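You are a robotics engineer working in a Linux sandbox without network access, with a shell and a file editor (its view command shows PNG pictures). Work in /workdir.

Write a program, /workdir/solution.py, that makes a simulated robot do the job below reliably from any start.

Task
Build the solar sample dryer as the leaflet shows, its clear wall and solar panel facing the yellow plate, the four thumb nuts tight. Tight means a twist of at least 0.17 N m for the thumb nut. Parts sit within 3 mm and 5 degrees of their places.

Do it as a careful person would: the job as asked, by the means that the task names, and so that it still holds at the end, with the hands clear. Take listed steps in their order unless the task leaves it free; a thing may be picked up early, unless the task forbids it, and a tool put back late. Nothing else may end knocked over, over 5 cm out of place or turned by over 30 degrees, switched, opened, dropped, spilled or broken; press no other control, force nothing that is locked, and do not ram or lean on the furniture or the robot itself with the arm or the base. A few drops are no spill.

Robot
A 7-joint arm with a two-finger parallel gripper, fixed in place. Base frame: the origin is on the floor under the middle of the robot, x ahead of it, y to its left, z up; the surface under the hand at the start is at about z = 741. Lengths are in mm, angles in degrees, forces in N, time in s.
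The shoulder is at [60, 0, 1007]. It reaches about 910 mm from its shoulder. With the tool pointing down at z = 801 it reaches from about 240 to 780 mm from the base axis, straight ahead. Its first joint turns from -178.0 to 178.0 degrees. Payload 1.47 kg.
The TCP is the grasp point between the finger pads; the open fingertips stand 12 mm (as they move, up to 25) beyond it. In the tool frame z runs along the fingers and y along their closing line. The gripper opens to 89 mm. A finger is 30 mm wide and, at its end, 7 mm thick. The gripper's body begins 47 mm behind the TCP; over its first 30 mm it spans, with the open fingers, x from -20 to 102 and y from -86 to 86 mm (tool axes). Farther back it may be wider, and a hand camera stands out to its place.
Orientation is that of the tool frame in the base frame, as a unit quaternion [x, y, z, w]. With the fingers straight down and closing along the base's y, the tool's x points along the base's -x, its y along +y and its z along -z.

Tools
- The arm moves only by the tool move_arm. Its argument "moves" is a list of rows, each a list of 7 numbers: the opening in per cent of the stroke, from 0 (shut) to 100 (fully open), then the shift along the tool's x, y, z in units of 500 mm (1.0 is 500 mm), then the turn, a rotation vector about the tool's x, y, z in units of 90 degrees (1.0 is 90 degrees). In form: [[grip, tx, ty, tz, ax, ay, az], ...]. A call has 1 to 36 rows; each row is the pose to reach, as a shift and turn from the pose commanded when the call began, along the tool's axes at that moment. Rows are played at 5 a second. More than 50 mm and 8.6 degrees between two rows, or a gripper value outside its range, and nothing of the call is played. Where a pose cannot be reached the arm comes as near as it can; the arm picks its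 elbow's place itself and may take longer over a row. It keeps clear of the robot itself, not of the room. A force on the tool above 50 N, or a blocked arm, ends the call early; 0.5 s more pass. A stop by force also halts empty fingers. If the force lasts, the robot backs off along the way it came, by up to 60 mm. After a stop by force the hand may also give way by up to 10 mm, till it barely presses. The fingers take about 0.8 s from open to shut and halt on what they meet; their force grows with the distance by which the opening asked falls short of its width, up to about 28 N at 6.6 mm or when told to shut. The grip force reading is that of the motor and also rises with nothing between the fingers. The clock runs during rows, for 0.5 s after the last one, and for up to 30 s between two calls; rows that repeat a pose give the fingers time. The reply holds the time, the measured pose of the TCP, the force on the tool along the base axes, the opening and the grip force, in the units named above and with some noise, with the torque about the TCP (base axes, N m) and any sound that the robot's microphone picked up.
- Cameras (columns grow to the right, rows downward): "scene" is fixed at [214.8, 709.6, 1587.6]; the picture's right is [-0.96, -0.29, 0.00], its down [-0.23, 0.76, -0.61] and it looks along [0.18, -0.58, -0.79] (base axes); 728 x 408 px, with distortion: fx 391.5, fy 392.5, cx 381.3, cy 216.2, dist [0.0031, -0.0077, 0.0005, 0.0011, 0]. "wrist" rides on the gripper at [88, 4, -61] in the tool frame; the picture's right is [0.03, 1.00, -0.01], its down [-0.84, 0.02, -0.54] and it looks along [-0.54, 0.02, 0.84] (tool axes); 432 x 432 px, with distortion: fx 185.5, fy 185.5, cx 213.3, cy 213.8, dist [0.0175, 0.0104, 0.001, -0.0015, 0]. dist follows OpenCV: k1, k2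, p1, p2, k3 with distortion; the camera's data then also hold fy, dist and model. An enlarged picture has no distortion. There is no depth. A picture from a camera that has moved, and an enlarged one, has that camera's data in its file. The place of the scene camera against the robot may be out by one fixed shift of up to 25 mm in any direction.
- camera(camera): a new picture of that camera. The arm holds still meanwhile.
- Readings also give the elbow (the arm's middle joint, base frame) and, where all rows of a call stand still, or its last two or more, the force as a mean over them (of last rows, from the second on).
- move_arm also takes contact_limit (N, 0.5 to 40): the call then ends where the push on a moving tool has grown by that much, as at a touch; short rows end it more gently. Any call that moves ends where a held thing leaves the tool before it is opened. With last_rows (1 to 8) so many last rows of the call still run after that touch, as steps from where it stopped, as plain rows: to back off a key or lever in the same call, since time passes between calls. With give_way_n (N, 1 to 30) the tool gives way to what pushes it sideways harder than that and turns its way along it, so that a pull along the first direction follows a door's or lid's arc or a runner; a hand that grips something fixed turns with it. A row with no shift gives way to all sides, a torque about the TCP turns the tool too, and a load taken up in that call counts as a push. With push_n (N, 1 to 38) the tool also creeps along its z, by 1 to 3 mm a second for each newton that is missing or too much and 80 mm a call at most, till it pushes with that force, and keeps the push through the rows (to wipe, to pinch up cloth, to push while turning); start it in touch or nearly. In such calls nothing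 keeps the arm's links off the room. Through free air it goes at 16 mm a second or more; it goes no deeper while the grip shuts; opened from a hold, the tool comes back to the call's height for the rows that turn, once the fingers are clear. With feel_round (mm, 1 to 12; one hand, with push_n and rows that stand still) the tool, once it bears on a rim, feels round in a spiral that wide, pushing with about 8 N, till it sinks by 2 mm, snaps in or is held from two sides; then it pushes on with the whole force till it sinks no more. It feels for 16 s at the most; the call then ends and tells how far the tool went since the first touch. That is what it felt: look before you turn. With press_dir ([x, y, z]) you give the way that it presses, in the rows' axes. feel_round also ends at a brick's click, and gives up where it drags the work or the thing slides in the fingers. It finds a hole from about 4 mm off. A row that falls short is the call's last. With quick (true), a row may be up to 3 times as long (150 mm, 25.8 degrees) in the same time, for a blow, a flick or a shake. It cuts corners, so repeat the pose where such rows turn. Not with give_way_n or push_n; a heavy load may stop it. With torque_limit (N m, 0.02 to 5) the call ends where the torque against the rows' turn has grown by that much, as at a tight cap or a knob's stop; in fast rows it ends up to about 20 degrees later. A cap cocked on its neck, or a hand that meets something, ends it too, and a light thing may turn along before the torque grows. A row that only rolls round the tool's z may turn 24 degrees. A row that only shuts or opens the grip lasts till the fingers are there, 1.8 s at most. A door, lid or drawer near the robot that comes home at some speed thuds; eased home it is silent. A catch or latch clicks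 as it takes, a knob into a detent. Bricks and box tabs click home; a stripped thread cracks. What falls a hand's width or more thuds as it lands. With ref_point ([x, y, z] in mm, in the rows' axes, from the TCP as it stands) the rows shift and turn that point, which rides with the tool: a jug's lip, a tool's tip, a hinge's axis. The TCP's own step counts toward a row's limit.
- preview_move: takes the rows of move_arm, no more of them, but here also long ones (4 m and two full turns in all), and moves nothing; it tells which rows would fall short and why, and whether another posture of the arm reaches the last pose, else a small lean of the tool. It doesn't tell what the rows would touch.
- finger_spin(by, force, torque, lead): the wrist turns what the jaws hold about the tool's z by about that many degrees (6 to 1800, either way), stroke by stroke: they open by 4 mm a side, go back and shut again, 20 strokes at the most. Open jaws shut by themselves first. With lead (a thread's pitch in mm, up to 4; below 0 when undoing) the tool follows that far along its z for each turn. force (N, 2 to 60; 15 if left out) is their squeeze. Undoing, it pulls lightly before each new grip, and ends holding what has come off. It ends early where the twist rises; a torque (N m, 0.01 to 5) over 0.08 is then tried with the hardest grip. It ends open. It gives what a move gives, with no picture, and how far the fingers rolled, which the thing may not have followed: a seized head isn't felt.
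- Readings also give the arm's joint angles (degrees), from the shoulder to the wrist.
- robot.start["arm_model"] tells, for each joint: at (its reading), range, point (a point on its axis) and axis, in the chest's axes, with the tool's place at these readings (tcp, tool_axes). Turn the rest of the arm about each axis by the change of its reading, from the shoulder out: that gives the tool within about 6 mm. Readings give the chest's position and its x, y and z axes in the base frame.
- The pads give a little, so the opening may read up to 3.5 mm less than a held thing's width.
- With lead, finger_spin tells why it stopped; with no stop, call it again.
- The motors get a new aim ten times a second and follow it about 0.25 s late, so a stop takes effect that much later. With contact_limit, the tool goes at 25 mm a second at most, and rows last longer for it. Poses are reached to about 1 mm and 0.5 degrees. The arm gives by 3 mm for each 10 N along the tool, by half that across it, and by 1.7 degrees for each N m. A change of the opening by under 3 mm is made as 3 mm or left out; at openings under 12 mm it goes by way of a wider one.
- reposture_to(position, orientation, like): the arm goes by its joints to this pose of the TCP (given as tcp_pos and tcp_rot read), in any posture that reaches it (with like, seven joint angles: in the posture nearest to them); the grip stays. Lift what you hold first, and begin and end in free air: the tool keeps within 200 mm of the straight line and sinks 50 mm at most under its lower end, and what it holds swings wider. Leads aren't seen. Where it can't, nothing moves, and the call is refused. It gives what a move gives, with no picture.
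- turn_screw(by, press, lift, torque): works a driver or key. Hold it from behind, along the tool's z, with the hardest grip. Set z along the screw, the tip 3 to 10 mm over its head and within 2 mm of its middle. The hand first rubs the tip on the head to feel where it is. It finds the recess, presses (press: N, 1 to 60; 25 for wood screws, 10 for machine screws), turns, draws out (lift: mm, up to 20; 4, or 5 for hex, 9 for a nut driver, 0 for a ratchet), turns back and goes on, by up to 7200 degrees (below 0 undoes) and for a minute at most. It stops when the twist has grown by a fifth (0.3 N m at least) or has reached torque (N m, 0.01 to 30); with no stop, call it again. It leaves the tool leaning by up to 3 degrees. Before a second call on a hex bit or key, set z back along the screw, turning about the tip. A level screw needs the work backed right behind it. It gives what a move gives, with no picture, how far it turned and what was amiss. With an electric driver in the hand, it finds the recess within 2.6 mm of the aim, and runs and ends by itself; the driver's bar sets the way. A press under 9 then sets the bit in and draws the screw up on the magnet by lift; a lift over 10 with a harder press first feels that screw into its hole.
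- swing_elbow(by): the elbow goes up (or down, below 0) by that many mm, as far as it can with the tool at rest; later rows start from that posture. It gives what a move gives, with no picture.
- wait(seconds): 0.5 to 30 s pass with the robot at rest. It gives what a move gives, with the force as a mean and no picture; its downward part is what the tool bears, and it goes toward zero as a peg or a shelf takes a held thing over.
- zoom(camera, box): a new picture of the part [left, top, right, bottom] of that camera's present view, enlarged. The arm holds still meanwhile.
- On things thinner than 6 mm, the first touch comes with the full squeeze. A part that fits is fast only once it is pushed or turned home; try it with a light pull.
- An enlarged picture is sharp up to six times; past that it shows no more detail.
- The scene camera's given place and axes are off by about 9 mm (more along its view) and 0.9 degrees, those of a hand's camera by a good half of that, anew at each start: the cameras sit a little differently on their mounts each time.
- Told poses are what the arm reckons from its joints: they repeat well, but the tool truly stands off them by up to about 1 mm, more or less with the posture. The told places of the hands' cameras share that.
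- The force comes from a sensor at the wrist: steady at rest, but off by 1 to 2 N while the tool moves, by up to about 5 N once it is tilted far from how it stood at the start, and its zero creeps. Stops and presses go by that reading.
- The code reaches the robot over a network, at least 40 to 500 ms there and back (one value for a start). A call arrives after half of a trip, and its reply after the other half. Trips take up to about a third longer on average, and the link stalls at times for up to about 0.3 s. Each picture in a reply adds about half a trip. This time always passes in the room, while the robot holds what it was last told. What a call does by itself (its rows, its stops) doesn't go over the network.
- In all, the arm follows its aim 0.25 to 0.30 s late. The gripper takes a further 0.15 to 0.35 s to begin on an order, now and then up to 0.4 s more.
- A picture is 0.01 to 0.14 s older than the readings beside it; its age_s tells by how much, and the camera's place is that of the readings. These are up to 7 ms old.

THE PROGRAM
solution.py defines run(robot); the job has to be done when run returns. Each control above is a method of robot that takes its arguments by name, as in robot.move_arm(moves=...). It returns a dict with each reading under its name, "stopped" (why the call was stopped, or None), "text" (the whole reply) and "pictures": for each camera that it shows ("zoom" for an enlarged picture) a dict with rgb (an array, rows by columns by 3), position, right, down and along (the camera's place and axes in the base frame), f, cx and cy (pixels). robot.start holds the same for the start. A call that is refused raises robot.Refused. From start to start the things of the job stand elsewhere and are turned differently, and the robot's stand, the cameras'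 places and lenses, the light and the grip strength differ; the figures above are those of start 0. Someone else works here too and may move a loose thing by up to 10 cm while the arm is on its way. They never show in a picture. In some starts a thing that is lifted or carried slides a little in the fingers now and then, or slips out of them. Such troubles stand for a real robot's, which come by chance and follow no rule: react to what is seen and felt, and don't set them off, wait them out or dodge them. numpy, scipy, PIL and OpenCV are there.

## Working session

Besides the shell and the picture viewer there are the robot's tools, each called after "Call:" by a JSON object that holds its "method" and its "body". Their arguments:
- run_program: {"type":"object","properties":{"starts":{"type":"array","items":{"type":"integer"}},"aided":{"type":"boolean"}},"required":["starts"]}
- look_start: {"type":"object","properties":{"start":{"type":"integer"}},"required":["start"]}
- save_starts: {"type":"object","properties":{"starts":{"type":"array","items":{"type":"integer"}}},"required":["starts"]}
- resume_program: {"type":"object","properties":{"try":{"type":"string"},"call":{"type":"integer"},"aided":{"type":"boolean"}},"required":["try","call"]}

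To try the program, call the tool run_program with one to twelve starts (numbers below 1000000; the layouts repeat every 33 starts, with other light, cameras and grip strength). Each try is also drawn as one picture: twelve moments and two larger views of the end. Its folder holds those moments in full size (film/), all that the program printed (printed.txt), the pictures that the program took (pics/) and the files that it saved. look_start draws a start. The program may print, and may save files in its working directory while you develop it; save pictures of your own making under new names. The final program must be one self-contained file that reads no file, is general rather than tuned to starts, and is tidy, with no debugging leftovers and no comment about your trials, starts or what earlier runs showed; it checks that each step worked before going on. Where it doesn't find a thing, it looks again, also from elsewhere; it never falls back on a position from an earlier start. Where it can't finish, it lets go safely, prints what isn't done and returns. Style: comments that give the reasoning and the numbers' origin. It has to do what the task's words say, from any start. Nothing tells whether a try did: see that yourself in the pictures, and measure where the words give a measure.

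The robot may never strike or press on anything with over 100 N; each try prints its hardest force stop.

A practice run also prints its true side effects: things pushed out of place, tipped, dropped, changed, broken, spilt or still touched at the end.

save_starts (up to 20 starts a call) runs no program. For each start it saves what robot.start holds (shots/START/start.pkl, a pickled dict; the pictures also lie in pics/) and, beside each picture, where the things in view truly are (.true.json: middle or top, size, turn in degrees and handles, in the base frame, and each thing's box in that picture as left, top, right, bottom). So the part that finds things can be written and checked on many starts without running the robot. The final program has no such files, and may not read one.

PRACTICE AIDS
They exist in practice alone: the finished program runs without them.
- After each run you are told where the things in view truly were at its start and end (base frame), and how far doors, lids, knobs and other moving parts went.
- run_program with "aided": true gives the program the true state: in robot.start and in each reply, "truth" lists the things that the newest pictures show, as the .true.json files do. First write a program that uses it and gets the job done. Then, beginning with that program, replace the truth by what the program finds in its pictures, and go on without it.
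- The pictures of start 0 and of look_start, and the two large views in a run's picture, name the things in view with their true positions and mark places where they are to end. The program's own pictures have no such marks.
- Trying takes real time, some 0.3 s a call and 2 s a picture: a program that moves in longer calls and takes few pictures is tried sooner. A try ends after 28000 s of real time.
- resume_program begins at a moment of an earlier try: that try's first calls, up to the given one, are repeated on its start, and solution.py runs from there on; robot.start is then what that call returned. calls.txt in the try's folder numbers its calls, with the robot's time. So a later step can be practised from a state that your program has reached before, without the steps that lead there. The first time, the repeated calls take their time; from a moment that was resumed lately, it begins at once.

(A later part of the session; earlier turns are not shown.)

```bash
cd /workdir && cat src/f_world.py src/g_find.py
```

```text
# ---------------------------------------------------------------------------------------------
# What stands where
# ---------------------------------------------------------------------------------------------

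class Thing:
    def __init__(self, name, shape, pose):
        self.name, self.shape, self.pose = name, shape, pose

    @property
    def boxes(self):
        return placed(self.pose, self.shape.boxes)

    @property
    def skin(self):
        return apply(self.pose, self.shape.skin)

    @property
    def middle(self):
        return apply(self.pose, self.shape.middle)

    def nearest_rest(self):
        """The third row of the resting pose that is most like the thing's, and its tilt from that."""
        turns = symmetries(self.name, self.shape)
        ups = np.array([(rest @ s)[2] for rest in rests(self.name, self.shape) for s in turns])
        tilts = angle_between(ups[:, :3], self.pose[2, :3])
        return ups[tilts.argmin()], tilts.min()

    def off(self, pose):
        """How far, in mm and degrees, the thing is from lying as it would at that pose."""
        angle = min(gap(pose, self.pose @ s)[1] for s in symmetries(self.name, self.shape))
        return (np.linalg.norm(self.middle - apply(pose, self.shape.middle)),
                angle_between(pose[:3, 2], self.pose[:3, 2]) if self.name == "nut" else angle)


class Body:
    """What moves with the tool, in the tool's axes: the hand and perhaps a part."""

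    def __init__(self, boxes):
        self.boxes, self.skin = boxes, skin(boxes, 16)
        self.corners = np.insert(skin(boxes, 1000), 3, 1, axis=1).T


class World:
    AMPLE = 30.0  # more room than this is never asked for

    def __init__(self):
        self.things, self.wanted = [], dict(KIT)
        self.rear = None  # the direction away from the base's yellow plate
        self.set_sizes(0.96, ROUGH_BENCH)

    def set_sizes(self, scale, bench):
        self.scale, self.bench, self.shapes = scale, bench, make_shapes(scale)

    def named(self, *names):
        return [thing for thing in self.things if thing.name in names]

    def besides(self, thing):
        return [other for other in self.things if other is not thing]

    def missing(self):
        return [name for name, count in self.wanted.items() if len(self.named(name)) < count]

    @property
    def dryer(self):
        """The base, with all that has been built on it."""
        return self.named("base")[0]

    def join(self, thing, seat):
        self.things.remove(thing)
        self.wanted[thing.name] -= 1
        self.dryer.shape = self.shapes["base"] = self.dryer.shape.joined(thing.shape, seat)

    def round_about(self, thing):
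        """The boxes of the other things that are near enough to hide some of this one."""
        return [b for other in self.besides(thing)
                if np.linalg.norm(other.middle - thing.middle) < other.shape.radius + thing.shape.radius + 80
                for b in other.boxes]

    def room(self, body, pose, things):
        """The least distance of the body at that pose from the bench and those things."""
        points = apply(pose, body.skin)
        room = min(self.AMPLE, points[:, 2].min() - self.bench)
        for thing in things:
            shape, local = thing.shape, apply(inv(thing.pose), points)
            near = local[(np.abs(local - shape.middle) < shape.size / 2 + max(room, 0) + 10).all(1)]
            if len(near):
                room = min(room, distances(near, shape.boxes).min(),
                           distances(apply(inv(pose) @ thing.pose, shape.skin), body.boxes).min())
        return room

    def floors(self):
        """The level faces that are wide enough to lie on, each as its middle and radius."""
        return [(self.bench * UP, np.inf)] + [
            (apply(frame, half * UP), np.hypot(*half[:2])) for thing in self.things if thing.name != "fan"
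            for frame, half in thing.boxes if frame[2, 2] > 0.999 and min(half[:2]) > 20]

    def at_rest(self, thing):
        """The thing's pose made exact, if it lies level on a floor within what a fit can tell."""
        up, tilt = thing.nearest_rest()
        pose = thing.pose @ about(thing.shape.middle, turn_onto(up[:3], thing.pose[2, :3]))
        above = min((pose[2, 3] - up[3] - middle[2] for middle, radius in self.floors()
                     if np.hypot(*(thing.middle - middle)[:2]) < radius), key=abs)
        if thing.name == "base" or (tilt < np.degrees(2 / thing.shape.radius) and abs(above) < 2.5):
            return raised(pose, -above)
        return None

    def twins(self, thing):
        """The other ways to read the same outline."""
        turns = [scaled(TWINS[thing.name], self.scale)] if thing.name in TWINS else []
        return [Thing(thing.name, thing.shape, thing.pose @ other) for other in turns]

    def poise(self, thing):
        """How likely a thing is to lie as it does: by itself, leaning on another, or neither."""
        if self.room(thing.shape, thing.pose, self.named("base")) < -2.2:
            return 0.6
        if thing.nearest_rest()[1] < 6:
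            return 1.0
        return 0.87 if distances(thing.skin, self.round_about(thing)).min() < 7 else 0.6

    def agreement(self, thing, views):
        return agreement(thing.shape, thing.pose, views, self.round_about(thing))

    def fit(self, thing, views, spread, reaches=(1.5, 1.0, 0.6, 0.4)):
        def place(x, _):
            return about(thing.middle, from_twist(x)) @ thing.pose

        x, _, _ = fit_edges(thing.shape, views, place, spread, self.round_about(thing), reaches)
        thing.pose = place(x, None)

    def refit(self, thing, views, reach=0.0, swing=0.0):
        """Fits a thing anew, searching `reach` mm and `swing` degrees round its pose."""
        if reach:
            step = max(1.0, reach / 12)
            shifts, turns = ticks(reach, step), ticks(swing, np.degrees(step / np.hypot(*thing.shape.size[:2] / 2)))
            poses = variations(thing.pose, shift(*thing.middle), shifts, shifts, [0], [0], [0], turns)
            thing.pose = best_of(thing.shape, views, poses, thing.pose, self.round_about(thing), step)
        if thing.name not in ("base", "rack"):
            self.fit(thing, views, (3, 3, 2, 3, 3, 3), (2.5, 1.5, 1.0, 0.6))
        level = self.at_rest(thing)
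        if level is not None:
            thing.pose = level
            self.fit(thing, views, (2, 2, 0.3, 0.05, 0.05, 2))
        return self.agreement(thing, views)

    def correct_to_twin(self, thing, views):
        """Turns a thing round if that explains clearly more of the pictures, and tells whether it does."""
        pose, likelihood = thing.pose, self.agreement(thing, views).evidence * self.poise(thing)
        for twin in self.twins(thing):
            thing.pose = twin.pose
            if self.refit(thing, views).evidence * self.poise(thing) > 1.1 * likelihood + 3:
                return True
        thing.pose = pose
        return False
# ---------------------------------------------------------------------------------------------
# Finding things: each straight edge in a picture suggests poses, and the rest of the shape's
# edges vote on them
# ---------------------------------------------------------------------------------------------

class Sought:
    """A shape, prepared for trying many poses quickly."""

    LOOKS = unit([d for d in itertools.product(range(-2, 3), repeat=3) if max(map(abs, d)) == 2])

    def __init__(self, name, shape):
        self.shape, self.rests = shape, rests(name, shape)
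        self.edges = shape.edges[np.random.default_rng(0).permutation(len(shape.edges))[:160]].astype(np.float32)
        self.shown = np.array([~hidden(self.edges[:, :3], shape.middle + 400 * look, shape.boxes)
                               for look in self.LOOKS])
        self.symmetries = symmetries(name, shape)
        self.sides, covered = [], np.zeros((0, 2, 3))
        for side in [*shape.sides, *shape.sides[:, ::-1]]:
            telling = np.linalg.norm(side[1] - side[0]) > (25 if shape.radius > 58 else 5)
            if telling and not (np.abs(covered - side).max((1, 2)) < 0.5).any():
                self.sides.append(side)
                covered = np.r_[covered, [apply(s, side) for s in self.symmetries]]

    def votes(self, poses, views, count):
        """A rough score for each pose, from `count` of the edge points."""
        total, weight = np.zeros(len(poses)), np.full(len(poses), 0.2 * count)
        middles = poses[:, :3, :3] @ self.shape.middle + poses[:, :3, 3]
        for view in views:
            spare = self.shape.radius * view.f / 600
            near = np.flatnonzero((np.abs(view.project(middles) - view.size / 2) < view.size / 2 + spare).all(1))
            for some in np.array_split(near, len(near) // 3000 + 1) if len(near) else []:
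                looks = np.einsum("nij,ni->nj", poses[some, :3, :3], view.eye - middles[some])
                seen = (inv(view.pose) @ poses[some]).astype(np.float32)
                turns = seen[:, :3, :3].transpose(0, 2, 1)
                match, length = view.match(self.edges[:count, :3] @ turns + seen[:, None, :3, 3],
                                           self.edges[:count, 3:] @ turns, view.coarse_code)
                length = length * self.shown[(looks @ self.LOOKS.T).argmax(1), :count]
                total[some] += (match * length).sum(1)
                weight[some] += length.sum(1)
        return total / weight

    def best(self, poses, views, count, keep):
        return poses[np.argsort(-self.votes(poses, views, count))[:keep]]

    def resting_on(self, floor, view, strokes):
        """Poses, at rest on a floor of that height, that put a side of the shape on a stroke."""
        rays, poses = np.r_[strokes, strokes[:, ::-1]], [np.zeros((0, 4, 4))]
        rays = rays[(rays[..., 2] < -0.2).all(1)]
        for rest, side in itertools.product(self.rests, self.sides):
            a, b = apply(rest, side)
            if hidden(side.mean(0)[None], apply(inv(rest), [0, 0, 900]), self.shape.boxes)[0]:
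                continue
            ends = view.eye + rays * ((floor + np.array([a[2], b[2]]) - view.eye[2]) / rays[..., 2])[..., None]
            run = (ends[:, 1] - ends[:, 0]) * [1, 1, 0]
            full = np.hypot(*(b - a)[:2])
            short = full - np.linalg.norm(run, axis=1)
            # A piece of a level side will do, if it begins at the side's end.
            fits = (short > -2.5) & (short < (0.62 * full if abs(a[2] - b[2]) < 1 else 5))
            starts = ends[fits, 0] - unit(run[fits]) * np.minimum(short[fits, None] / 2, 1.2)
            yaws = heading(run[fits].T) - heading(b - a)
            poses.append(from_twists(starts, yaws[:, None] * UP) @ shift(*-a) @ rest)
        return np.concatenate(poses)

    def along(self, start, end):
        """Poses, at any slant, that put a side of the shape on this line in space."""
        poses = [np.zeros((0, 4, 4))]
        for (p, q), (a, b) in itertools.product([(start, end), (end, start)], self.sides):
            short = np.linalg.norm(b - a) - np.linalg.norm(q - p)
            if -3 < short < 0.62 * np.linalg.norm(b - a):
                way = unit(q - p)
                lever = np.linalg.norm(np.cross(self.edges[:, :3] - a, unit(b - a)), axis=1).max()
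                rolls = np.arange(0, 360, np.clip(np.degrees(4 / lever), 2.5, 12))
                poses.append(from_twists(p - way * min(short / 2, 1.2), rolls[:, None] * way)
                             @ turn_onto(b - a, way) @ shift(*-a))
        return np.concatenate(poses)

    def distinct(self, poses, count):
        """The first so many of the poses that differ by more than the shape's symmetries."""
        corners = self.shape.middle + CORNERS[[0, 3, 5, 6]] * self.shape.size / 2
        kept, marks = [], np.zeros((0, 4, 3))
        for pose in poses:
            if not (np.linalg.norm(marks - apply(pose, corners), axis=2).max(1) < 7).any():
                kept.append(pose)
                marks = np.r_[marks, [apply(pose @ s, corners) for s in self.symmetries]]
                if len(kept) == count:
                    break
        return kept


def lines_in_space(views, bench, known):
    """The ends of the straight edges that several pictures agree on, and that lie on none of the
    known boxes; the clearest first."""
    lines = [np.zeros((0, 2, 3))]
    for a, b in itertools.combinations(views, 2):
        if np.linalg.norm(a.eye - b.eye) > 260:
            continue
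        # A stroke and its camera span a plane; the edge is where two such planes meet.
        planes_a, planes_b = (unit(np.cross(v.strokes[:, 0], v.strokes[:, 1])) for v in (a, b))
        depths = (planes_b @ (b.eye - a.eye)) / (a.strokes @ planes_b.T + 1e-9)
        heights = a.eye[2] + a.strokes[..., 2:] * depths - bench
        i, j = np.nonzero(((heights > -4) & (heights < 220)).all(1) & (np.abs(planes_a @ planes_b.T) < 0.99))
        ends = a.eye + a.strokes[i] * depths[i, :, j][..., None]
        run = b.strokes[j, 1:] - b.strokes[j, :1]
        low, high = np.sort(dot(unit(ends - b.eye) - b.strokes[j, :1], run) / dot(run, run)).T
        lines.append(ends[np.minimum(high, 1) - np.maximum(low, 0) > 0.6 * (np.maximum(high, 1) - np.minimum(low, 0))])
    lines = np.concatenate(lines)[:30000]
    if not len(lines):
        return []
    runs = lines[:, 1:] - lines[:, :1]
    points, support = lines[:, :1] + np.linspace(0.05, 0.95, 9)[:, None] * runs, 0
    for view in views:
        match, length = view.match(apply(inv(view.pose), points), unit(runs) @ view.pose[:3, :3], view.coarse_code)
        support = support + ((match - 0.35) * (length > 0)).mean(1)
    return [lines[k] for k in np.argsort(-support * np.linalg.norm(runs[:, 0], axis=1)**0.3)[:2000]
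            if np.median(distances(points[k], known)) > 2]


class Finder:
    FOUND = 0.28  # even a blurred, grainy camera matches a true pose better than this
    EXPECTED = 0.2  # less will do where no wide search has had the chance to fit noise

    def __init__(self, world):
        self.world = world
        self.doubted = []  # things that a close look did not bear out
        self.let_go = None  # the part that last left the fingers, as it was then in the base's axes

    def homes(self, name):
        """Where the kit's stands would hold a part, with the play that they leave it."""
        world, stand, places = self.world, None, []
        if name.endswith("wall"):
            stand, places = "rack", [shift(x, y, RACK_FLOOR) @ turn(x=lean) for y, _ in RACK_SLOTS
                                     for x in (-2, 0, 2) for lean in ticks(6, 1.5)]
        elif name == "mast":
            stand, places = "holder", [shift(z=HOLDER_FLOOR)]
        elif name == "panel":
            stand, places = "holder", [shift(0, PEG_Y, PEG_TOP - PANEL_BORE) @ turn(z=a) for a in range(0, 360, 90)]
        poses = [thing.pose @ scaled(place, world.scale) for thing in world.named(stand) for place in places]
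        poses = list(self.vacant(np.reshape(poses, (-1, 4, 4)), world.shapes[name]))
        if self.let_go and self.let_go.name == name:  # a rod, a groove or a socket may have guided its fall
            falls = [base.pose @ raised(self.let_go.pose, -depth) for base in world.named("base")
                     for depth in np.arange(-4, self.let_go.skin[:, 2].min(), 2)]
            poses += [pose for pose in falls if world.room(world.shapes[name], pose, world.things) < 1]
        return np.reshape(poses, (-1, 4, 4))

    def suggestions(self, sought, views, lines):
        """Poses that the pictures' strokes, and those lines in space, suggest; the best first."""
        poses = []
        for view, (middle, radius) in itertools.product(views, self.world.floors()):
            if radius == np.inf or view.shows(middle + 0.5 * radius * CORNERS).any():
                some = sought.resting_on(middle[2], view, view.strokes)
                poses.append(sought.best(some[np.hypot(*(some[:, :2, 3] - middle[:2]).T) < radius], [view], 60, 100))
        slanted = (some for line in lines if len(some := sought.along(*line)))
        poses += [sought.best(some, views, 60, 20) for some in itertools.islice(slanted, 100)]
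        return self.vacant(sought.best(np.concatenate(poses), views, 160, 3000), sought.shape)[:800]

    def brassy(self, sought, views, count):
        """Poses at the spots, just over a floor, that are yellower than their surroundings. A nut
        on its rim shows few clear edges, but brass is the deepest colour in the kit."""
        spots = []
        for view, (middle, radius) in itertools.product(views, self.world.floors()):
            rows, columns = np.nonzero((view.yellow == cv2.dilate(view.yellow, np.ones((15, 15))))
                                       & (view.yellow > packed(0.02)))
            rays = view.rays(np.c_[columns, rows])
            points = view.eye + rays * (middle[2] + 12 - view.eye[2]) / np.minimum(rays[:, 2:], -0.01)
            spots += list(points[np.hypot(*(points - middle)[:, :2].T) < radius])
        spots, known = np.reshape(spots, (-1, 3)), self.known_boxes()
        spots, poses = spots[distances(spots, known) > 3], []
        if len(spots):
            shown = np.array([view.shows(spots, known) for view in views])
            values = np.array([sample(view.yellow, view.project(spots[None]))[0] for view in views])
            spots = spots[np.argsort(-(values * shown).sum(0) / (shown.sum(0) + 1))]
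        while len(spots) and len(poses) < count * len(sought.rests):
            for rest in sought.rests:
                pose = shift(*spots[0] - [*apply(rest, sought.shape.middle)[:2], 12]) @ rest
                yaws = range(0, 360, 15 if abs(rest[2, 2]) < 0.9 else 360)
                some = variations(pose, shift(*spots[0]), ticks(6, 1.5), ticks(6, 1.5), [0], [0], [0], yaws)
                poses.append(max(sought.best(some, views, 160, 25), key=lambda p: self.world.agreement(
                    Thing("nut", sought.shape, p), views).evidence))
            spots = spots[np.linalg.norm(spots - spots[0], axis=1) > 15]
        return poses

    def vacant(self, poses, shape):
        """The poses that don't put the shape's middle where a known thing is."""
        middles = poses[:, :3] @ np.r_[shape.middle, 1]
        vacant = distances(middles, self.known_boxes()) > 1
        for thing in self.world.things:
            vacant &= np.linalg.norm(middles - thing.middle, axis=1) > 10
        return poses[vacant]

    def known_boxes(self):
        return [b for thing in self.world.things for b in thing.boxes]

    def find(self, name, views, count, lines):
        """Up to so many things of that name besides the known ones, each with its agreement."""
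        shapes, at_home = self.world.shapes, []
        # A short wall would fit on a long one's edges and the other way round, so both are tried.
        for rival in (name, "black wall" if name == "louvred wall" else "louvred wall")[:1 + name.endswith("wall")]:
            sought = Sought(rival, shapes[rival])
            poses = sought.distinct(sought.best(self.homes(rival), views, 160, 120), 10)
            at_home += [Thing(rival, shapes[rival], pose) for pose in poses]
        found = [(thing, seen) for thing, seen in self.confirm(at_home, [], views) if thing.name == name]
        if len(found) < count or lines:
            sought = Sought(name, shapes[name])
            untried = self.suggestions(sought, views, lines)
            for batch in range(3):  # one strong line in the room can draw a whole batch to itself
                poses = sought.distinct(untried, 3 * count + 6)
                for pose in poses:
                    untried = untried[np.linalg.norm(untried[:, :3, 3] - pose[:3, 3], axis=1) > 50]
                if name == "nut" and not batch:
                    poses += self.brassy(sought, views, count + 3)
                guesses = [Thing(name, shapes[name], pose) for pose in poses]
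                found = self.confirm([thing for thing, _ in found], guesses, views)
                if len(found) >= count:
                    break
        if _S.get("verbose"): log("  cand", name, *["|" * (k == count) + "%.2f/%.1f" % s[:2] for k, (t, s) in enumerate(found[:count + 2])])  #DBG
        return found[:count]

    def confirm(self, at_home, astray, views):
        """Those of the guessed things that hold up when they are fitted; the surest first."""
        world, found = self.world, []
        for thing in at_home + astray + [twin for guess in astray for twin in world.twins(guess)]:
            if thing.name == "base" and dot(thing.pose[:3, 1], world.rear) < 0:
                thing.pose = thing.pose @ turn(z=180)  # pushed aside, it still faces much the same way
            seen = world.refit(thing, self.showing(thing, views))
            doubts = sum(other.name == thing.name and max(other.off(thing.pose)) < 6 for other in self.doubted)
            if doubts < 3 and (seen.sureness > self.EXPECTED if thing in at_home
                               else seen.sureness > self.FOUND and self.credible(thing, views)):
                found.append((thing, seen))
        # Of readings of the same edges, the true one explains most and would not topple.
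        kept = []
        found.sort(key=lambda pair: -pair[1].evidence * world.poise(pair[0]))
        for thing, seen in found:
            if all(distances(thing.skin, other.boxes).min() > -1 for other, _ in kept):
                kept.append((thing, seen))
        return sorted(kept, key=lambda pair: -pair[1].sureness)

    def credible(self, thing, views):
        """A thing rests on something and passes through nothing, and more than a rim of it has to show."""
        world = self.world
        if abs(world.room(thing.shape, thing.pose, world.things)) > 3.5:
            return False
        if thing.name == "leaflet":  # too large for one picture, but its edges are very clear
            return world.agreement(thing, views).match > 0.6
        return any(world.agreement(thing, [view]).sights > 0.4 for view in views)

    def doubt(self, thing, pose):
        """Forgets a thing that proved not to be at that pose, or of no use there."""
        self.doubted.append(Thing(thing.name, thing.shape, pose))
        self.world.things.remove(thing)

    def spot_base(self, view):
        """The base as one picture shows it, with its evidence. Its size isn't known yet, so its
        distance is left free."""
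        world, best = self.world, (None, 0)
        sought = Sought("base", world.shapes["base"])
        poses = np.concatenate([sought.resting_on(ROUGH_BENCH + d, view, view.strokes) for d in ticks(48, 6)])
        strips = [[(x, y, DECK) for x in ticks(45, 3)] for y in (-82.5, -65)]  # on the plate, and beside it
        for pose, yaw in itertools.product(sought.distinct(sought.best(poses, [view], 160, 200), 4), (0, 180)):
            base = Thing("base", sought.shape, pose @ turn(z=yaw))
            world.fit(base, [view], (4, 4, 10, 1, 1, 2), (4, 3, 2, 1))
            seen = world.agreement(base, [view])
            plate, deck = (view.colours(apply(base.pose, np.multiply(s, world.scale))) + 20 for s in strips)
            if seen.match > self.FOUND and seen.evidence > best[1] and len(plate) and len(deck):
                red, _, blue = np.median(plate, 0) / np.median(deck, 0)
                if red > 1.3 and red > 1.2 * blue:
                    best = base, seen.evidence
        return best

    @staticmethod
    def showing(thing, views):
        return [view for view in views if view.shows(thing.skin[::5]).any()]

    def take_stock(self, views, fallen=False):
        """Forgets things that are no longer in their places, and finds missing ones. With
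        `fallen`, it also looks for things that lean on others."""
        known = list(self.world.things)
        unseen = [thing for thing in known if not self.still_there(thing, views)]
        self.find_missing(views, fallen)  # a fallen part may be all that hides them
        if gone := [thing for thing in unseen if not self.still_there(thing, views)]:
            log("forget", [(thing.name, thing.middle) for thing in gone])  #DBG
            self.world.things = [thing for thing in known if thing not in gone]
            self.find_missing(views, fallen)
        self.name_long_walls(views)

    def still_there(self, thing, views):
        views, pose = self.showing(thing, views), thing.pose
        if (thing.name == "leaflet" or self.world.agreement(thing, views).sights < 1.2
                or self.world.refit(thing, views, 6, 5).match > self.FOUND):
            return True
        thing.pose = pose
        return False

    def find_missing(self, views, fallen):
        world, unexplained, explained = self.world, views, 0
        for name in world.missing():
            for thing in world.things[explained:]:
                others = world.round_about(thing)
                unexplained = [view.without(thing.shape, thing.pose, others) for view in unexplained]
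            explained = len(world.things)
            lines = lines_in_space(unexplained, world.bench, self.known_boxes()) if fallen else []
            found = self.find(name, unexplained, world.wanted[name] - len(world.named(name)), lines)
            log("found", name, [(t.middle.round(), round(angle_between(t.pose[:3, 2], UP)), np.array(s[:2])) for t, s in found])  #DBG
            world.things += [thing for thing, _ in found]

    def name_long_walls(self, views):
        """The black and the clear wall have one shape; the darker is the black one."""
        walls = self.world.named("black wall", "clear wall")
        tones = [np.concatenate([view.colours(wall.middle + 0.98 * (wall.skin - wall.middle),
                                              self.world.round_about(wall)) for view in views]) for wall in walls]
        if len(walls) == 2 and min(map(len, tones)) > 100:
            log("wall tones", [np.median(t) for t in tones])  #DBG
            darker = int(np.median(tones[1]) < np.median(tones[0]))
            walls[darker].name, walls[1 - darker].name = "black wall", "clear wall"
```

```bash
cd /workdir && cat src/h_plan.py
```

```text
# ---------------------------------------------------------------------------------------------
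# Planning: which grasp takes a part to its seat, by way of which stops to grip it anew, and
# which shove helps where no grasp will do
# ---------------------------------------------------------------------------------------------

class Grasp:
    """A tool pose in a part's axes. In `frame`, it closes across `width` along y, leans about
    that line, and has the pads' lowest point at `floor`."""

    def __init__(self, frame, width, floor, lean, cost=0):
        cos, sin = np.cos(np.radians(lean)), abs(np.sin(np.radians(lean)))
        # The point 10 mm behind the tips lies over the origin. The pads' corners have a radius of 4 mm.
        height = floor + 4 + 6 * cos + 11 * sin
        self.tool = frame @ pointing_down([0, 0, height], 0, lean) @ shift(z=10 - fingertip(width))
        self.width, self.cost = width, cost


# Down on the bench, the camera lets the hand lean by 35 degrees to one side and the cable box by
# 55 to the other: just enough for a quarter turn.
LEANS = (0, 10, -10, 20, -20, 28, -28, 35, -35, 45, -45, 55, -55)


def grasps_of(name, scale):
    over, flat, across = turn(y=90), turn(x=90), turn(z=90)
    end = (SHORT_WALL if name == "louvred wall" else LONG_WALL) / 2
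    sites = {  # frame, width, floor, cost; the part's symmetries give the rest
        "post": [(shift(), 23.9, 67, 0), (shift(z=76) @ over, 23.9, -10, 1),
                 (shift(z=90) @ over, 23.9, -3, 2), (shift(z=52) @ over, 23.9, -3, 2)],
        "wall": [(shift(), 3.9, 60, 0), (shift(end - 35), 3.9, 48, 1), (shift(end - 10), 3.9, 68, 2),
                 (shift(0, 0, 44) @ over, 3.9, end - 24, 2),
                 *[(shift(x, 0, 44) @ flat, WALL_HEIGHT, floor, cost)  # by its edges
                   for x in (0, end - 35, end - 12) for floor, cost in ((-7, 3), (-1.9, 4))]],
        "screen": [(shift(), 11.8, 12, 0), (across, 39.6, 12, 1),  # by its handle
                   (shift(77) @ across, 7.9, 14, 3), (shift(77, 0, 32) @ across @ over, 7.9, 30, 4),
                   (shift(y=48), 5.8, 4.5, 4)],  # by an end plate or a rail
        "roof": [(across, 52.2, 7.5, 0), (shift(), 52.2, 7.5, 2),  # by the fan's frame
                 (shift(y=MAST_Y), 20.9, 7.5, 4), (shift(y=MAST_Y) @ across, 20.9, 7.5, 4)],
        "nut": [(shift(), 24.4, 3.5, 0), (shift(z=16) @ over, 24.4, -10, 1),
                (shift(z=-3) @ over, 24.4, -15, 1), *[(shift(z=z) @ over, 24.4, -10, 4) for z in (-5, 21)]],
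        "fan": [(shift(), 43.8, 16, 0),  # above the rim of the frame that it goes into
                (shift(z=19) @ over, 43.8, -2, 1), (shift(z=9) @ over, 43.8, -2, 1)],
        "mast": [(shift(), 12, 48, 0), (shift(z=62) @ over, 12, -5, 1), (shift(z=42) @ over, 12, -5, 2)],
        "panel": [(PANEL_FACE, 55.9, -13, 0), *[(PANEL_FACE @ shift(x), 55.9, -8, 2) for x in (-38, 0, 38)],
                  # Tipped, it has an edge on the bench, which a finger can only reach at a slant.
                  *[(PANEL_FACE @ shift(x, 0, -3) @ turn(x=30), 51.4, -14.5, 5) for x in (-28, 28)],
                  (PANEL_FACE @ shift(z=-3) @ turn(x=-90), 6, 13, 3),  # by its faces
                  (shift(z=8) @ across @ turn(y=-135), 19, -10, 3)],  # by its socket
    }[name.split()[-1]]
    return [Grasp(scaled(frame, scale) @ turn(z=yaw), width * scale, floor * scale, lean, cost)
            for frame, width, floor, cost in sites for yaw in (0, 180) for lean in LEANS]


# Where a part may be set down: its pose in the axes of a host (or of the world, with no host),
# and the heights above that pose at which it may meet a rim on the way down.
Place = namedtuple("Place", "host pose rims")
# tool: the grasp's pose on the part as it lies now. openings: to take it, and to let it go.
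Carry = namedtuple("Carry", "tool width openings setback place")
# The thing goes through `poses`, touched from the side `back` of one of `points` (both in its own axes).
Shove = namedtuple("Shove", "thing poses points back cost path setback", defaults=(None, 0))


def effort(poses, rise):
    """What it costs to work at these tool poses, and to rise from them; infinite out of reach."""
    lean = angle_between(poses[..., :3, 2], -UP)
    costs, steep = np.full(lean.shape, np.inf), lean < 73
    worst = np.maximum(strain(poses[steep]), strain(raised(poses[steep], rise)))
    roll = posture(poses[steep])[0][6]
    costs[steep] = np.where(worst < 0.97, worst**2 + (lean[steep] / 35)**2 + (roll / 200)**2, np.inf)
    return costs


class Planner:
    CARRY = 3.0  # the cost of each further pick, on the scale of effort()
    WRIST = Body([box(110, 110, 110)])

    def __init__(self, world, cameras):
        self.world, self.cameras, self.hands = world, cameras, {}
        self.tried = []  # the tool poses at which this step's picks and shoves began
        # What lies between the things' feet is known to be bench.
        feet = np.concatenate([thing.skin for thing in world.things])
        self.ground = cv2.convexHull(feet[np.abs(feet[:, 2] - world.bench) < 8, :2].astype(np.float32))

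    def hand(self, opening):
        if opening not in self.hands:
            self.hands[opening] = Body(self.cameras.hand(opening))
        return self.hands[opening]

    def inland(self, point):
        return cv2.pointPolygonTest(self.ground, (float(point[0]), float(point[1])), True)

    def where(self, place):
        return self.world.named(place.host)[0].pose @ place.pose if place.host else place.pose

    def crowding(self, pose, opening, things):
        """What it costs that the hand has little room. The fingertips may come down to a floor."""
        room = min(self.world.room(self.hand(opening), raised(pose, 3), things),
                   self.world.room(self.WRIST, shift(*posture(pose)[1]), things))
        return (3 / room)**2 if room > 1.5 else np.inf

    def tries(self, pose):
        return sum(max(gap(pose, other)) < 12 for other in self.tried)

    def setback(self, pose, opening):
        """How far back along the tool the hand has to come down to a pose, as the roof overhangs
        the walls; infinite if there is no way."""
        for back in (0, 25, 50, 75):
            above = withdrawn(pose @ shift(z=-back), 25)
            way = straight(pose, above, 13) + straight(above, raised(above, 100), 13)
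            if all(self.world.room(self.hand(opening), p, [self.world.dryer]) > (3 if back else 1) for p in way):
                return back
        return np.inf

    def opening_for(self, pose, width, part, things):
        """The cost of opening the fingers round a part, and how far they open: less where it is tight."""
        for play, cost in ((15, 0), (6, 2)):
            opening = min(width + play, STROKE)
            cost += self.crowding(pose, opening, things)
            if cost < 3:
                break
        overhung = any(self.world.room(self.hand(opening), withdrawn(pose, d), [part]) < -0.5 for d in (12, 24, 36))
        return np.inf if overhung else cost, opening

    def grasps(self, thing):
        """The grasps that keep the thing clear of the hand's body, and their poses on each of its turns."""
        grasps = [g for g in grasps_of(thing.name, self.world.scale)
                  if distances(apply(inv(g.tool), thing.shape.skin), self.hand(STROKE).boxes[-6:]).min() > 4]
        return grasps, np.array([np.array(symmetries(thing.name, thing.shape)) @ g.tool for g in grasps])

    def rough_costs(self, grasps, poses, rise):
        """The costs (grasp, turn) of gripping at these poses, with only the bench in the way."""
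        lows = np.array([(p[:, 2] @ self.hand(g.width).corners).min(1) for g, p in zip(grasps, poses)])
        costs, clear = np.full(lows.shape, np.inf), lows > self.world.bench - 1.5
        costs[clear] = effort(poses[clear], rise)
        return costs + np.array([[grasp.cost / 2] for grasp in grasps])

    def free_spots(self, thing):
        """A few points of the bench, within easy reach, that have room for the thing."""
        spots = np.array([at_bearing(bearing, distance, self.world.bench)
                          for bearing in range(-80, 120, 4) for distance in range(400, 640, 30)])
        boxes = [b for other in self.world.besides(thing) for b in other.boxes]
        spare = np.minimum(distances(spots + 15 * UP, boxes), [2 * self.inland(spot) for spot in spots])
        merit = np.minimum(spare - thing.shape.radius, 70) - 0.04 * np.linalg.norm(spots - thing.middle, axis=1)
        for _ in range(4):
            yield (spot := spots[merit.argmax()])
            merit[np.linalg.norm(spots - spot, axis=1) < 90] = -np.inf

    def bench_places(self, thing, lies):
        """Free places to set the thing down, lying in each of those ways."""
        shape, others = thing.shape, self.world.besides(thing)
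        poses = [shift(*spot) @ turn(z=yaw) @ shift(*-apply(lie, shape.middle)[:2]) @ lie
                 for spot in self.free_spots(thing) for lie in lies for yaw in range(0, 360, 30)]
        return [Place(None, pose, [0]) for pose in poses if self.world.room(shape, raised(pose, 8), others) > 7]

    def rack_places(self, wall):
        """Free slots, in which a wall can stand as usual or on its end."""
        world, size, places = self.world, wall.shape.size, []
        on_end = shift(z=size[0] / 2) @ turn(y=90) @ shift(*-wall.shape.middle)
        for rack, (y, length) in itertools.product(world.named("rack"), RACK_SLOTS):
            slot = scaled(shift(0, y, RACK_FLOOR), world.scale)
            middle = apply(rack.pose @ slot, wall.shape.middle)
            if all(np.linalg.norm(other.middle - middle) > 20 for other in world.besides(wall)):
                places += [Place("rack", pose, [(RACK_TOP - RACK_FLOOR) * world.scale])
                           for pose in [slot @ on_end] + [slot] * int(length * world.scale > size[0])]
        return places

    def move_aside(self, thing, earlier):
        """A Carry to a free place, if the dryer would keep the hand from the thing once those
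        earlier parts are built in."""
        later = copy.copy(self)
        later.world = copy.copy(self.world)
        grown = Thing("base", Shape(self.world.scale, 20, [box(212, 172, (0, ROOF_TOP))]), self.world.dryer.pose)
        later.world.things = [other for other in self.world.things if other not in earlier] + [grown]
        if distances(thing.skin, grown.boxes).min() > 80:
            return None
        places = later.bench_places(thing, [shift()])
        return self.route(thing, [], places) if places and not later.route(thing, [], places) else None

    def next_move(self, thing, seat):
        """What comes first on the thing's way to its seat: a Carry, a Shove or, failing both, None."""
        goals, shoves = [seat], self.shoves(thing)
        if thing.name == "panel" and thing.pose[2, 2] < -0.5:
            # It lies on its face. Stood on its edge, and 10 degrees beyond, it sinks onto its socket.
            goals = self.bench_places(thing, [lying(thing.shape, turn(x=100)[:3, 2])])
        if goals and (move := self.route(thing, shoves, goals)):
            return move
        spot = next(self.free_spots(thing))
        shoves.sort(key=lambda shove: np.linalg.norm(shove.poses[-1][:3, 3] - spot))
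        return next(filter(None, map(self.stroke, shoves + self.shoves_of_neighbours(thing))), None)

    def route(self, thing, shoves, goals):
        """The first move on the cheapest way to one of the goals, or None if there is no way.

        Places are the nodes of a graph, and a grasp that works at two of them links them. Room for
        the hand is slow to reckon, so it is checked only along the way that looks best so far.
        """
        others, turns = self.world.besides(thing), symmetries(thing.name, thing.shape)
        grasps, tools = self.grasps(thing)
        starts = [Place(None, pose, [0]) for pose in [thing.pose] + [shove.poses[-1] for shove in shoves]]
        places = starts + goals + self.bench_places(thing, rests(thing.name, thing.shape))
        places += self.rack_places(thing) if thing.name.endswith("wall") else []
        # Over the bench, a part may be let go a few millimetres early, if the fingers touch first.
        poses = [[self.where(place) for place in places],
                 [raised(self.where(place), 0 if place.host else 5) for place in places]]
        costs = np.array([[self.rough_costs(grasps, pose @ tools, place.rims[0] + 25)
                           for pose, place in zip(some, places)] for some in poses])
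        costs[1, :len(starts)] = np.inf
        outset = np.r_[0, [shove.cost for shove in shoves], np.full(len(places) - len(starts), np.inf)]
        openings = {}  # of the uses that have been checked: (take or put, place, grasp, turn)
        while True:
            (take, put), total, came = costs.min(3), outset, []
            for _ in range(4):  # at most so many carries
                held = total[:, None] + take
                arrived = held.min(0) + put + self.CARRY
                came.append((held.argmin(0), arrived.argmin(1)))
                total = np.minimum(outset, arrived.min(1))
            node, uses = len(starts) + total[len(starts):][:len(goals)].argmin(), []
            if total[node] == np.inf:
                return None
            while node >= len(starts):
                sources, by = came.pop()
                g = by[node]
                uses = [(k, n, g, costs[k, n, g].argmin()) for k, n in enumerate((sources[g], node))] + uses
                node = sources[g]
            unchecked = set(uses) - set(openings)
            for use in unchecked:
                k, n, g, s = use
                part, tool = Thing(thing.name, thing.shape, poses[k][n]), poses[k][n] @ tools[g, s]
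                cost, openings[use] = self.opening_for(tool, grasps[g].width, part, others)
                if np.isfinite(cost) and (back := self.setback(tool, openings[use])):
                    cost += back / 10 if n < len(starts) else np.inf
                costs[use] += cost + 2 * self.tries(tool)**2
            if unchecked:
                continue
            log("plan", thing.name, [(int(n), int(g), round(costs[k, n, g, s], 1), to_polar(poses[k][n] @ tools[g, s]).round()) for k, n, g, s in uses])  #DBG
            if node == 0:
                (_, _, g, first), (_, n, _, second) = uses[:2]
                place = places[n]._replace(pose=places[n].pose @ turns[second] @ inv(turns[first]))
                return Carry(tools[g, first], grasps[g].width, [openings[use] for use in uses[:2]],
                             self.setback(thing.pose @ tools[g, first], openings[uses[0]]), place)
            if shove := self.stroke(shoves[node - 1]):
                return shove
            outset[node] = np.inf

    def touch(self, thing, pose, point, orientation, back, clearance):
        """The shut hand's pose with its tips drawn back from a point of the thing, which lies at
        `pose`, until they are that clear of it."""
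        hand = shift(*apply(pose, point)) @ orientation @ shift(z=-fingertip(0))
        fingers = apply(inv(pose) @ hand, self.fingers)
        length = 200.0
        while length > 0 and (free := distances(fingers + length * back, thing.shape.boxes).min() - clearance) > 0.1:
            length -= free
        return shift(*pose[:3, :3] @ back * length) @ hand

    def grazes(self, thing, point, orientation, back):
        """Whether the fingers would miss the thing if they came 2 mm higher or to the side."""
        up = thing.pose[2, :3]
        errors = 2 * np.array([0 * up, up, np.cross(up, back), np.cross(back, up)])
        hands = [self.touch(thing, thing.pose, point + error, orientation, back, 0) for error in errors]
        return any(gap(hands[0], hand)[0] > 8 for hand in hands)

    @cached_property
    def fingers(self):
        return skin(self.hand(0).boxes[:6], 4)

    def stroke(self, shove):
        """The shove with the easiest path of the shut fingertips that does it, or None."""
        thing, poses, back, others = shove.thing, shove.poses, shove.back, self.world.besides(shove.thing)
        bearing, way = bearing_of(thing.middle)[0], (poses[-1] - poses[0]) @ np.r_[shove.points[0], 1]
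        turns = np.array([turn(z=side) @ turn(y=-lean) @ pointing_down([0, 0, 0], heading(way) - side + roll)
                          for lean in (0, 8, 15, 22, 30, 40, 50)
                          for side in bearing + np.arange(0, 360, 30 if lean else 360)
                          for roll in range(0, 360, 90)])
        for point in shove.points:
            efforts = np.max([effort(shift(*apply(pose, point + 25 * back)) @ turns @ shift(z=-fingertip(0)), 40)
                              for pose in poses], 0)
            for k in np.argsort(efforts)[:np.isfinite(efforts).sum()]:
                path = [self.touch(thing, poses[0], point, turns[k], back, 5)]
                if self.tries(path[0]) > 1:
                    return None
                if (np.isfinite(effort(path[0], 40) + self.crowding(path[0], 0, self.world.things))
                        and not self.grazes(thing, point, turns[k], back)):
                    path += [self.touch(thing, pose, point, turns[k], back, -0.5) for pose in poses]
                    if (all(np.isfinite(effort(pose, 0) + self.crowding(pose, 0, others)) for pose in path)
                            and np.isfinite(setback := max(self.setback(path[0], 0), self.setback(path[-1], 0)))):
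                        return shove._replace(path=np.array(path), setback=setback)
        return None

    def shoves(self, thing):
        """The ways to slide or swing a thing that keep it on the bench and off the others."""
        world, others, shoves = self.world, self.world.besides(thing), []
        long_side = max(thing.pose[:3, :3].T * thing.shape.size[:, None] * [1, 1, 0], key=np.linalg.norm)
        slides = [(np.r_[apply(turn(z=angle), distance * unit(long_side)), 0, 0, 0], 0, distance / 50)
                  for angle in range(0, 360, 30) for distance in (35, 80)]
        swings = [(np.r_[0, 0, 0, 0, 0, angle], lever, abs(angle) / 60)
                  for angle in (-60, -35, 35, 60) for lever in (-0.4, 0.4) if thing.shape.radius > 35]
        if thing.name == "panel" and thing.pose[2, 2] > 0.98:
            slides = []  # it would topple off its socket
        low, high = thing.skin[:, 2].min(), thing.skin[:, 2].max()
        levels = [low + 18] if not slides else np.arange(low + 1.2, high - 2, max(5, (high - low) / 5))
        for twist, lever, cost in slides + swings:
            poses = [about(thing.middle, from_twist(twist * k)) @ thing.pose for k in np.linspace(0, 1, 7)]
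            rooms = [world.room(thing.shape, raised(pose, 4), others) for pose in poses]
            inland = self.inland(apply(poses[-1], thing.shape.middle))
            if min(rooms) > min(rooms[0], 3) - 1 and inland > min(self.inland(thing.middle) - 1, 20):
                # A finger is wide enough to push with 11 mm of it to spare, which keeps the hand off the dryer.
                aside = unit(np.cross(UP, twist[:3]))
                aside *= 11 * np.sign(dot(aside, thing.middle - world.dryer.middle))
                points = apply(inv(thing.pose), [[*(thing.middle + lever * long_side + offset)[:2], z]
                                                 for offset in (0, aside) for z in levels])
                back = unit(points[0] - apply(inv(poses[0]) @ poses[1], points[0]))
                shoves.append(Shove(thing, poses, points, back, 2 * self.CARRY + cost))
        return shoves

    def shoves_of_neighbours(self, thing):
        """The slides that take a large loose neighbour away from a thing."""
        def apart(other, pose):
            return distances(thing.skin, placed(pose, other.shape.boxes)).min()

        return [shove for other in self.world.named("roof", "screen")
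                if other is not thing and apart(other, other.pose) < 30 for shove in self.shoves(other)
                if apart(other, shove.poses[-1]) > apart(other, other.pose) + 20]
```

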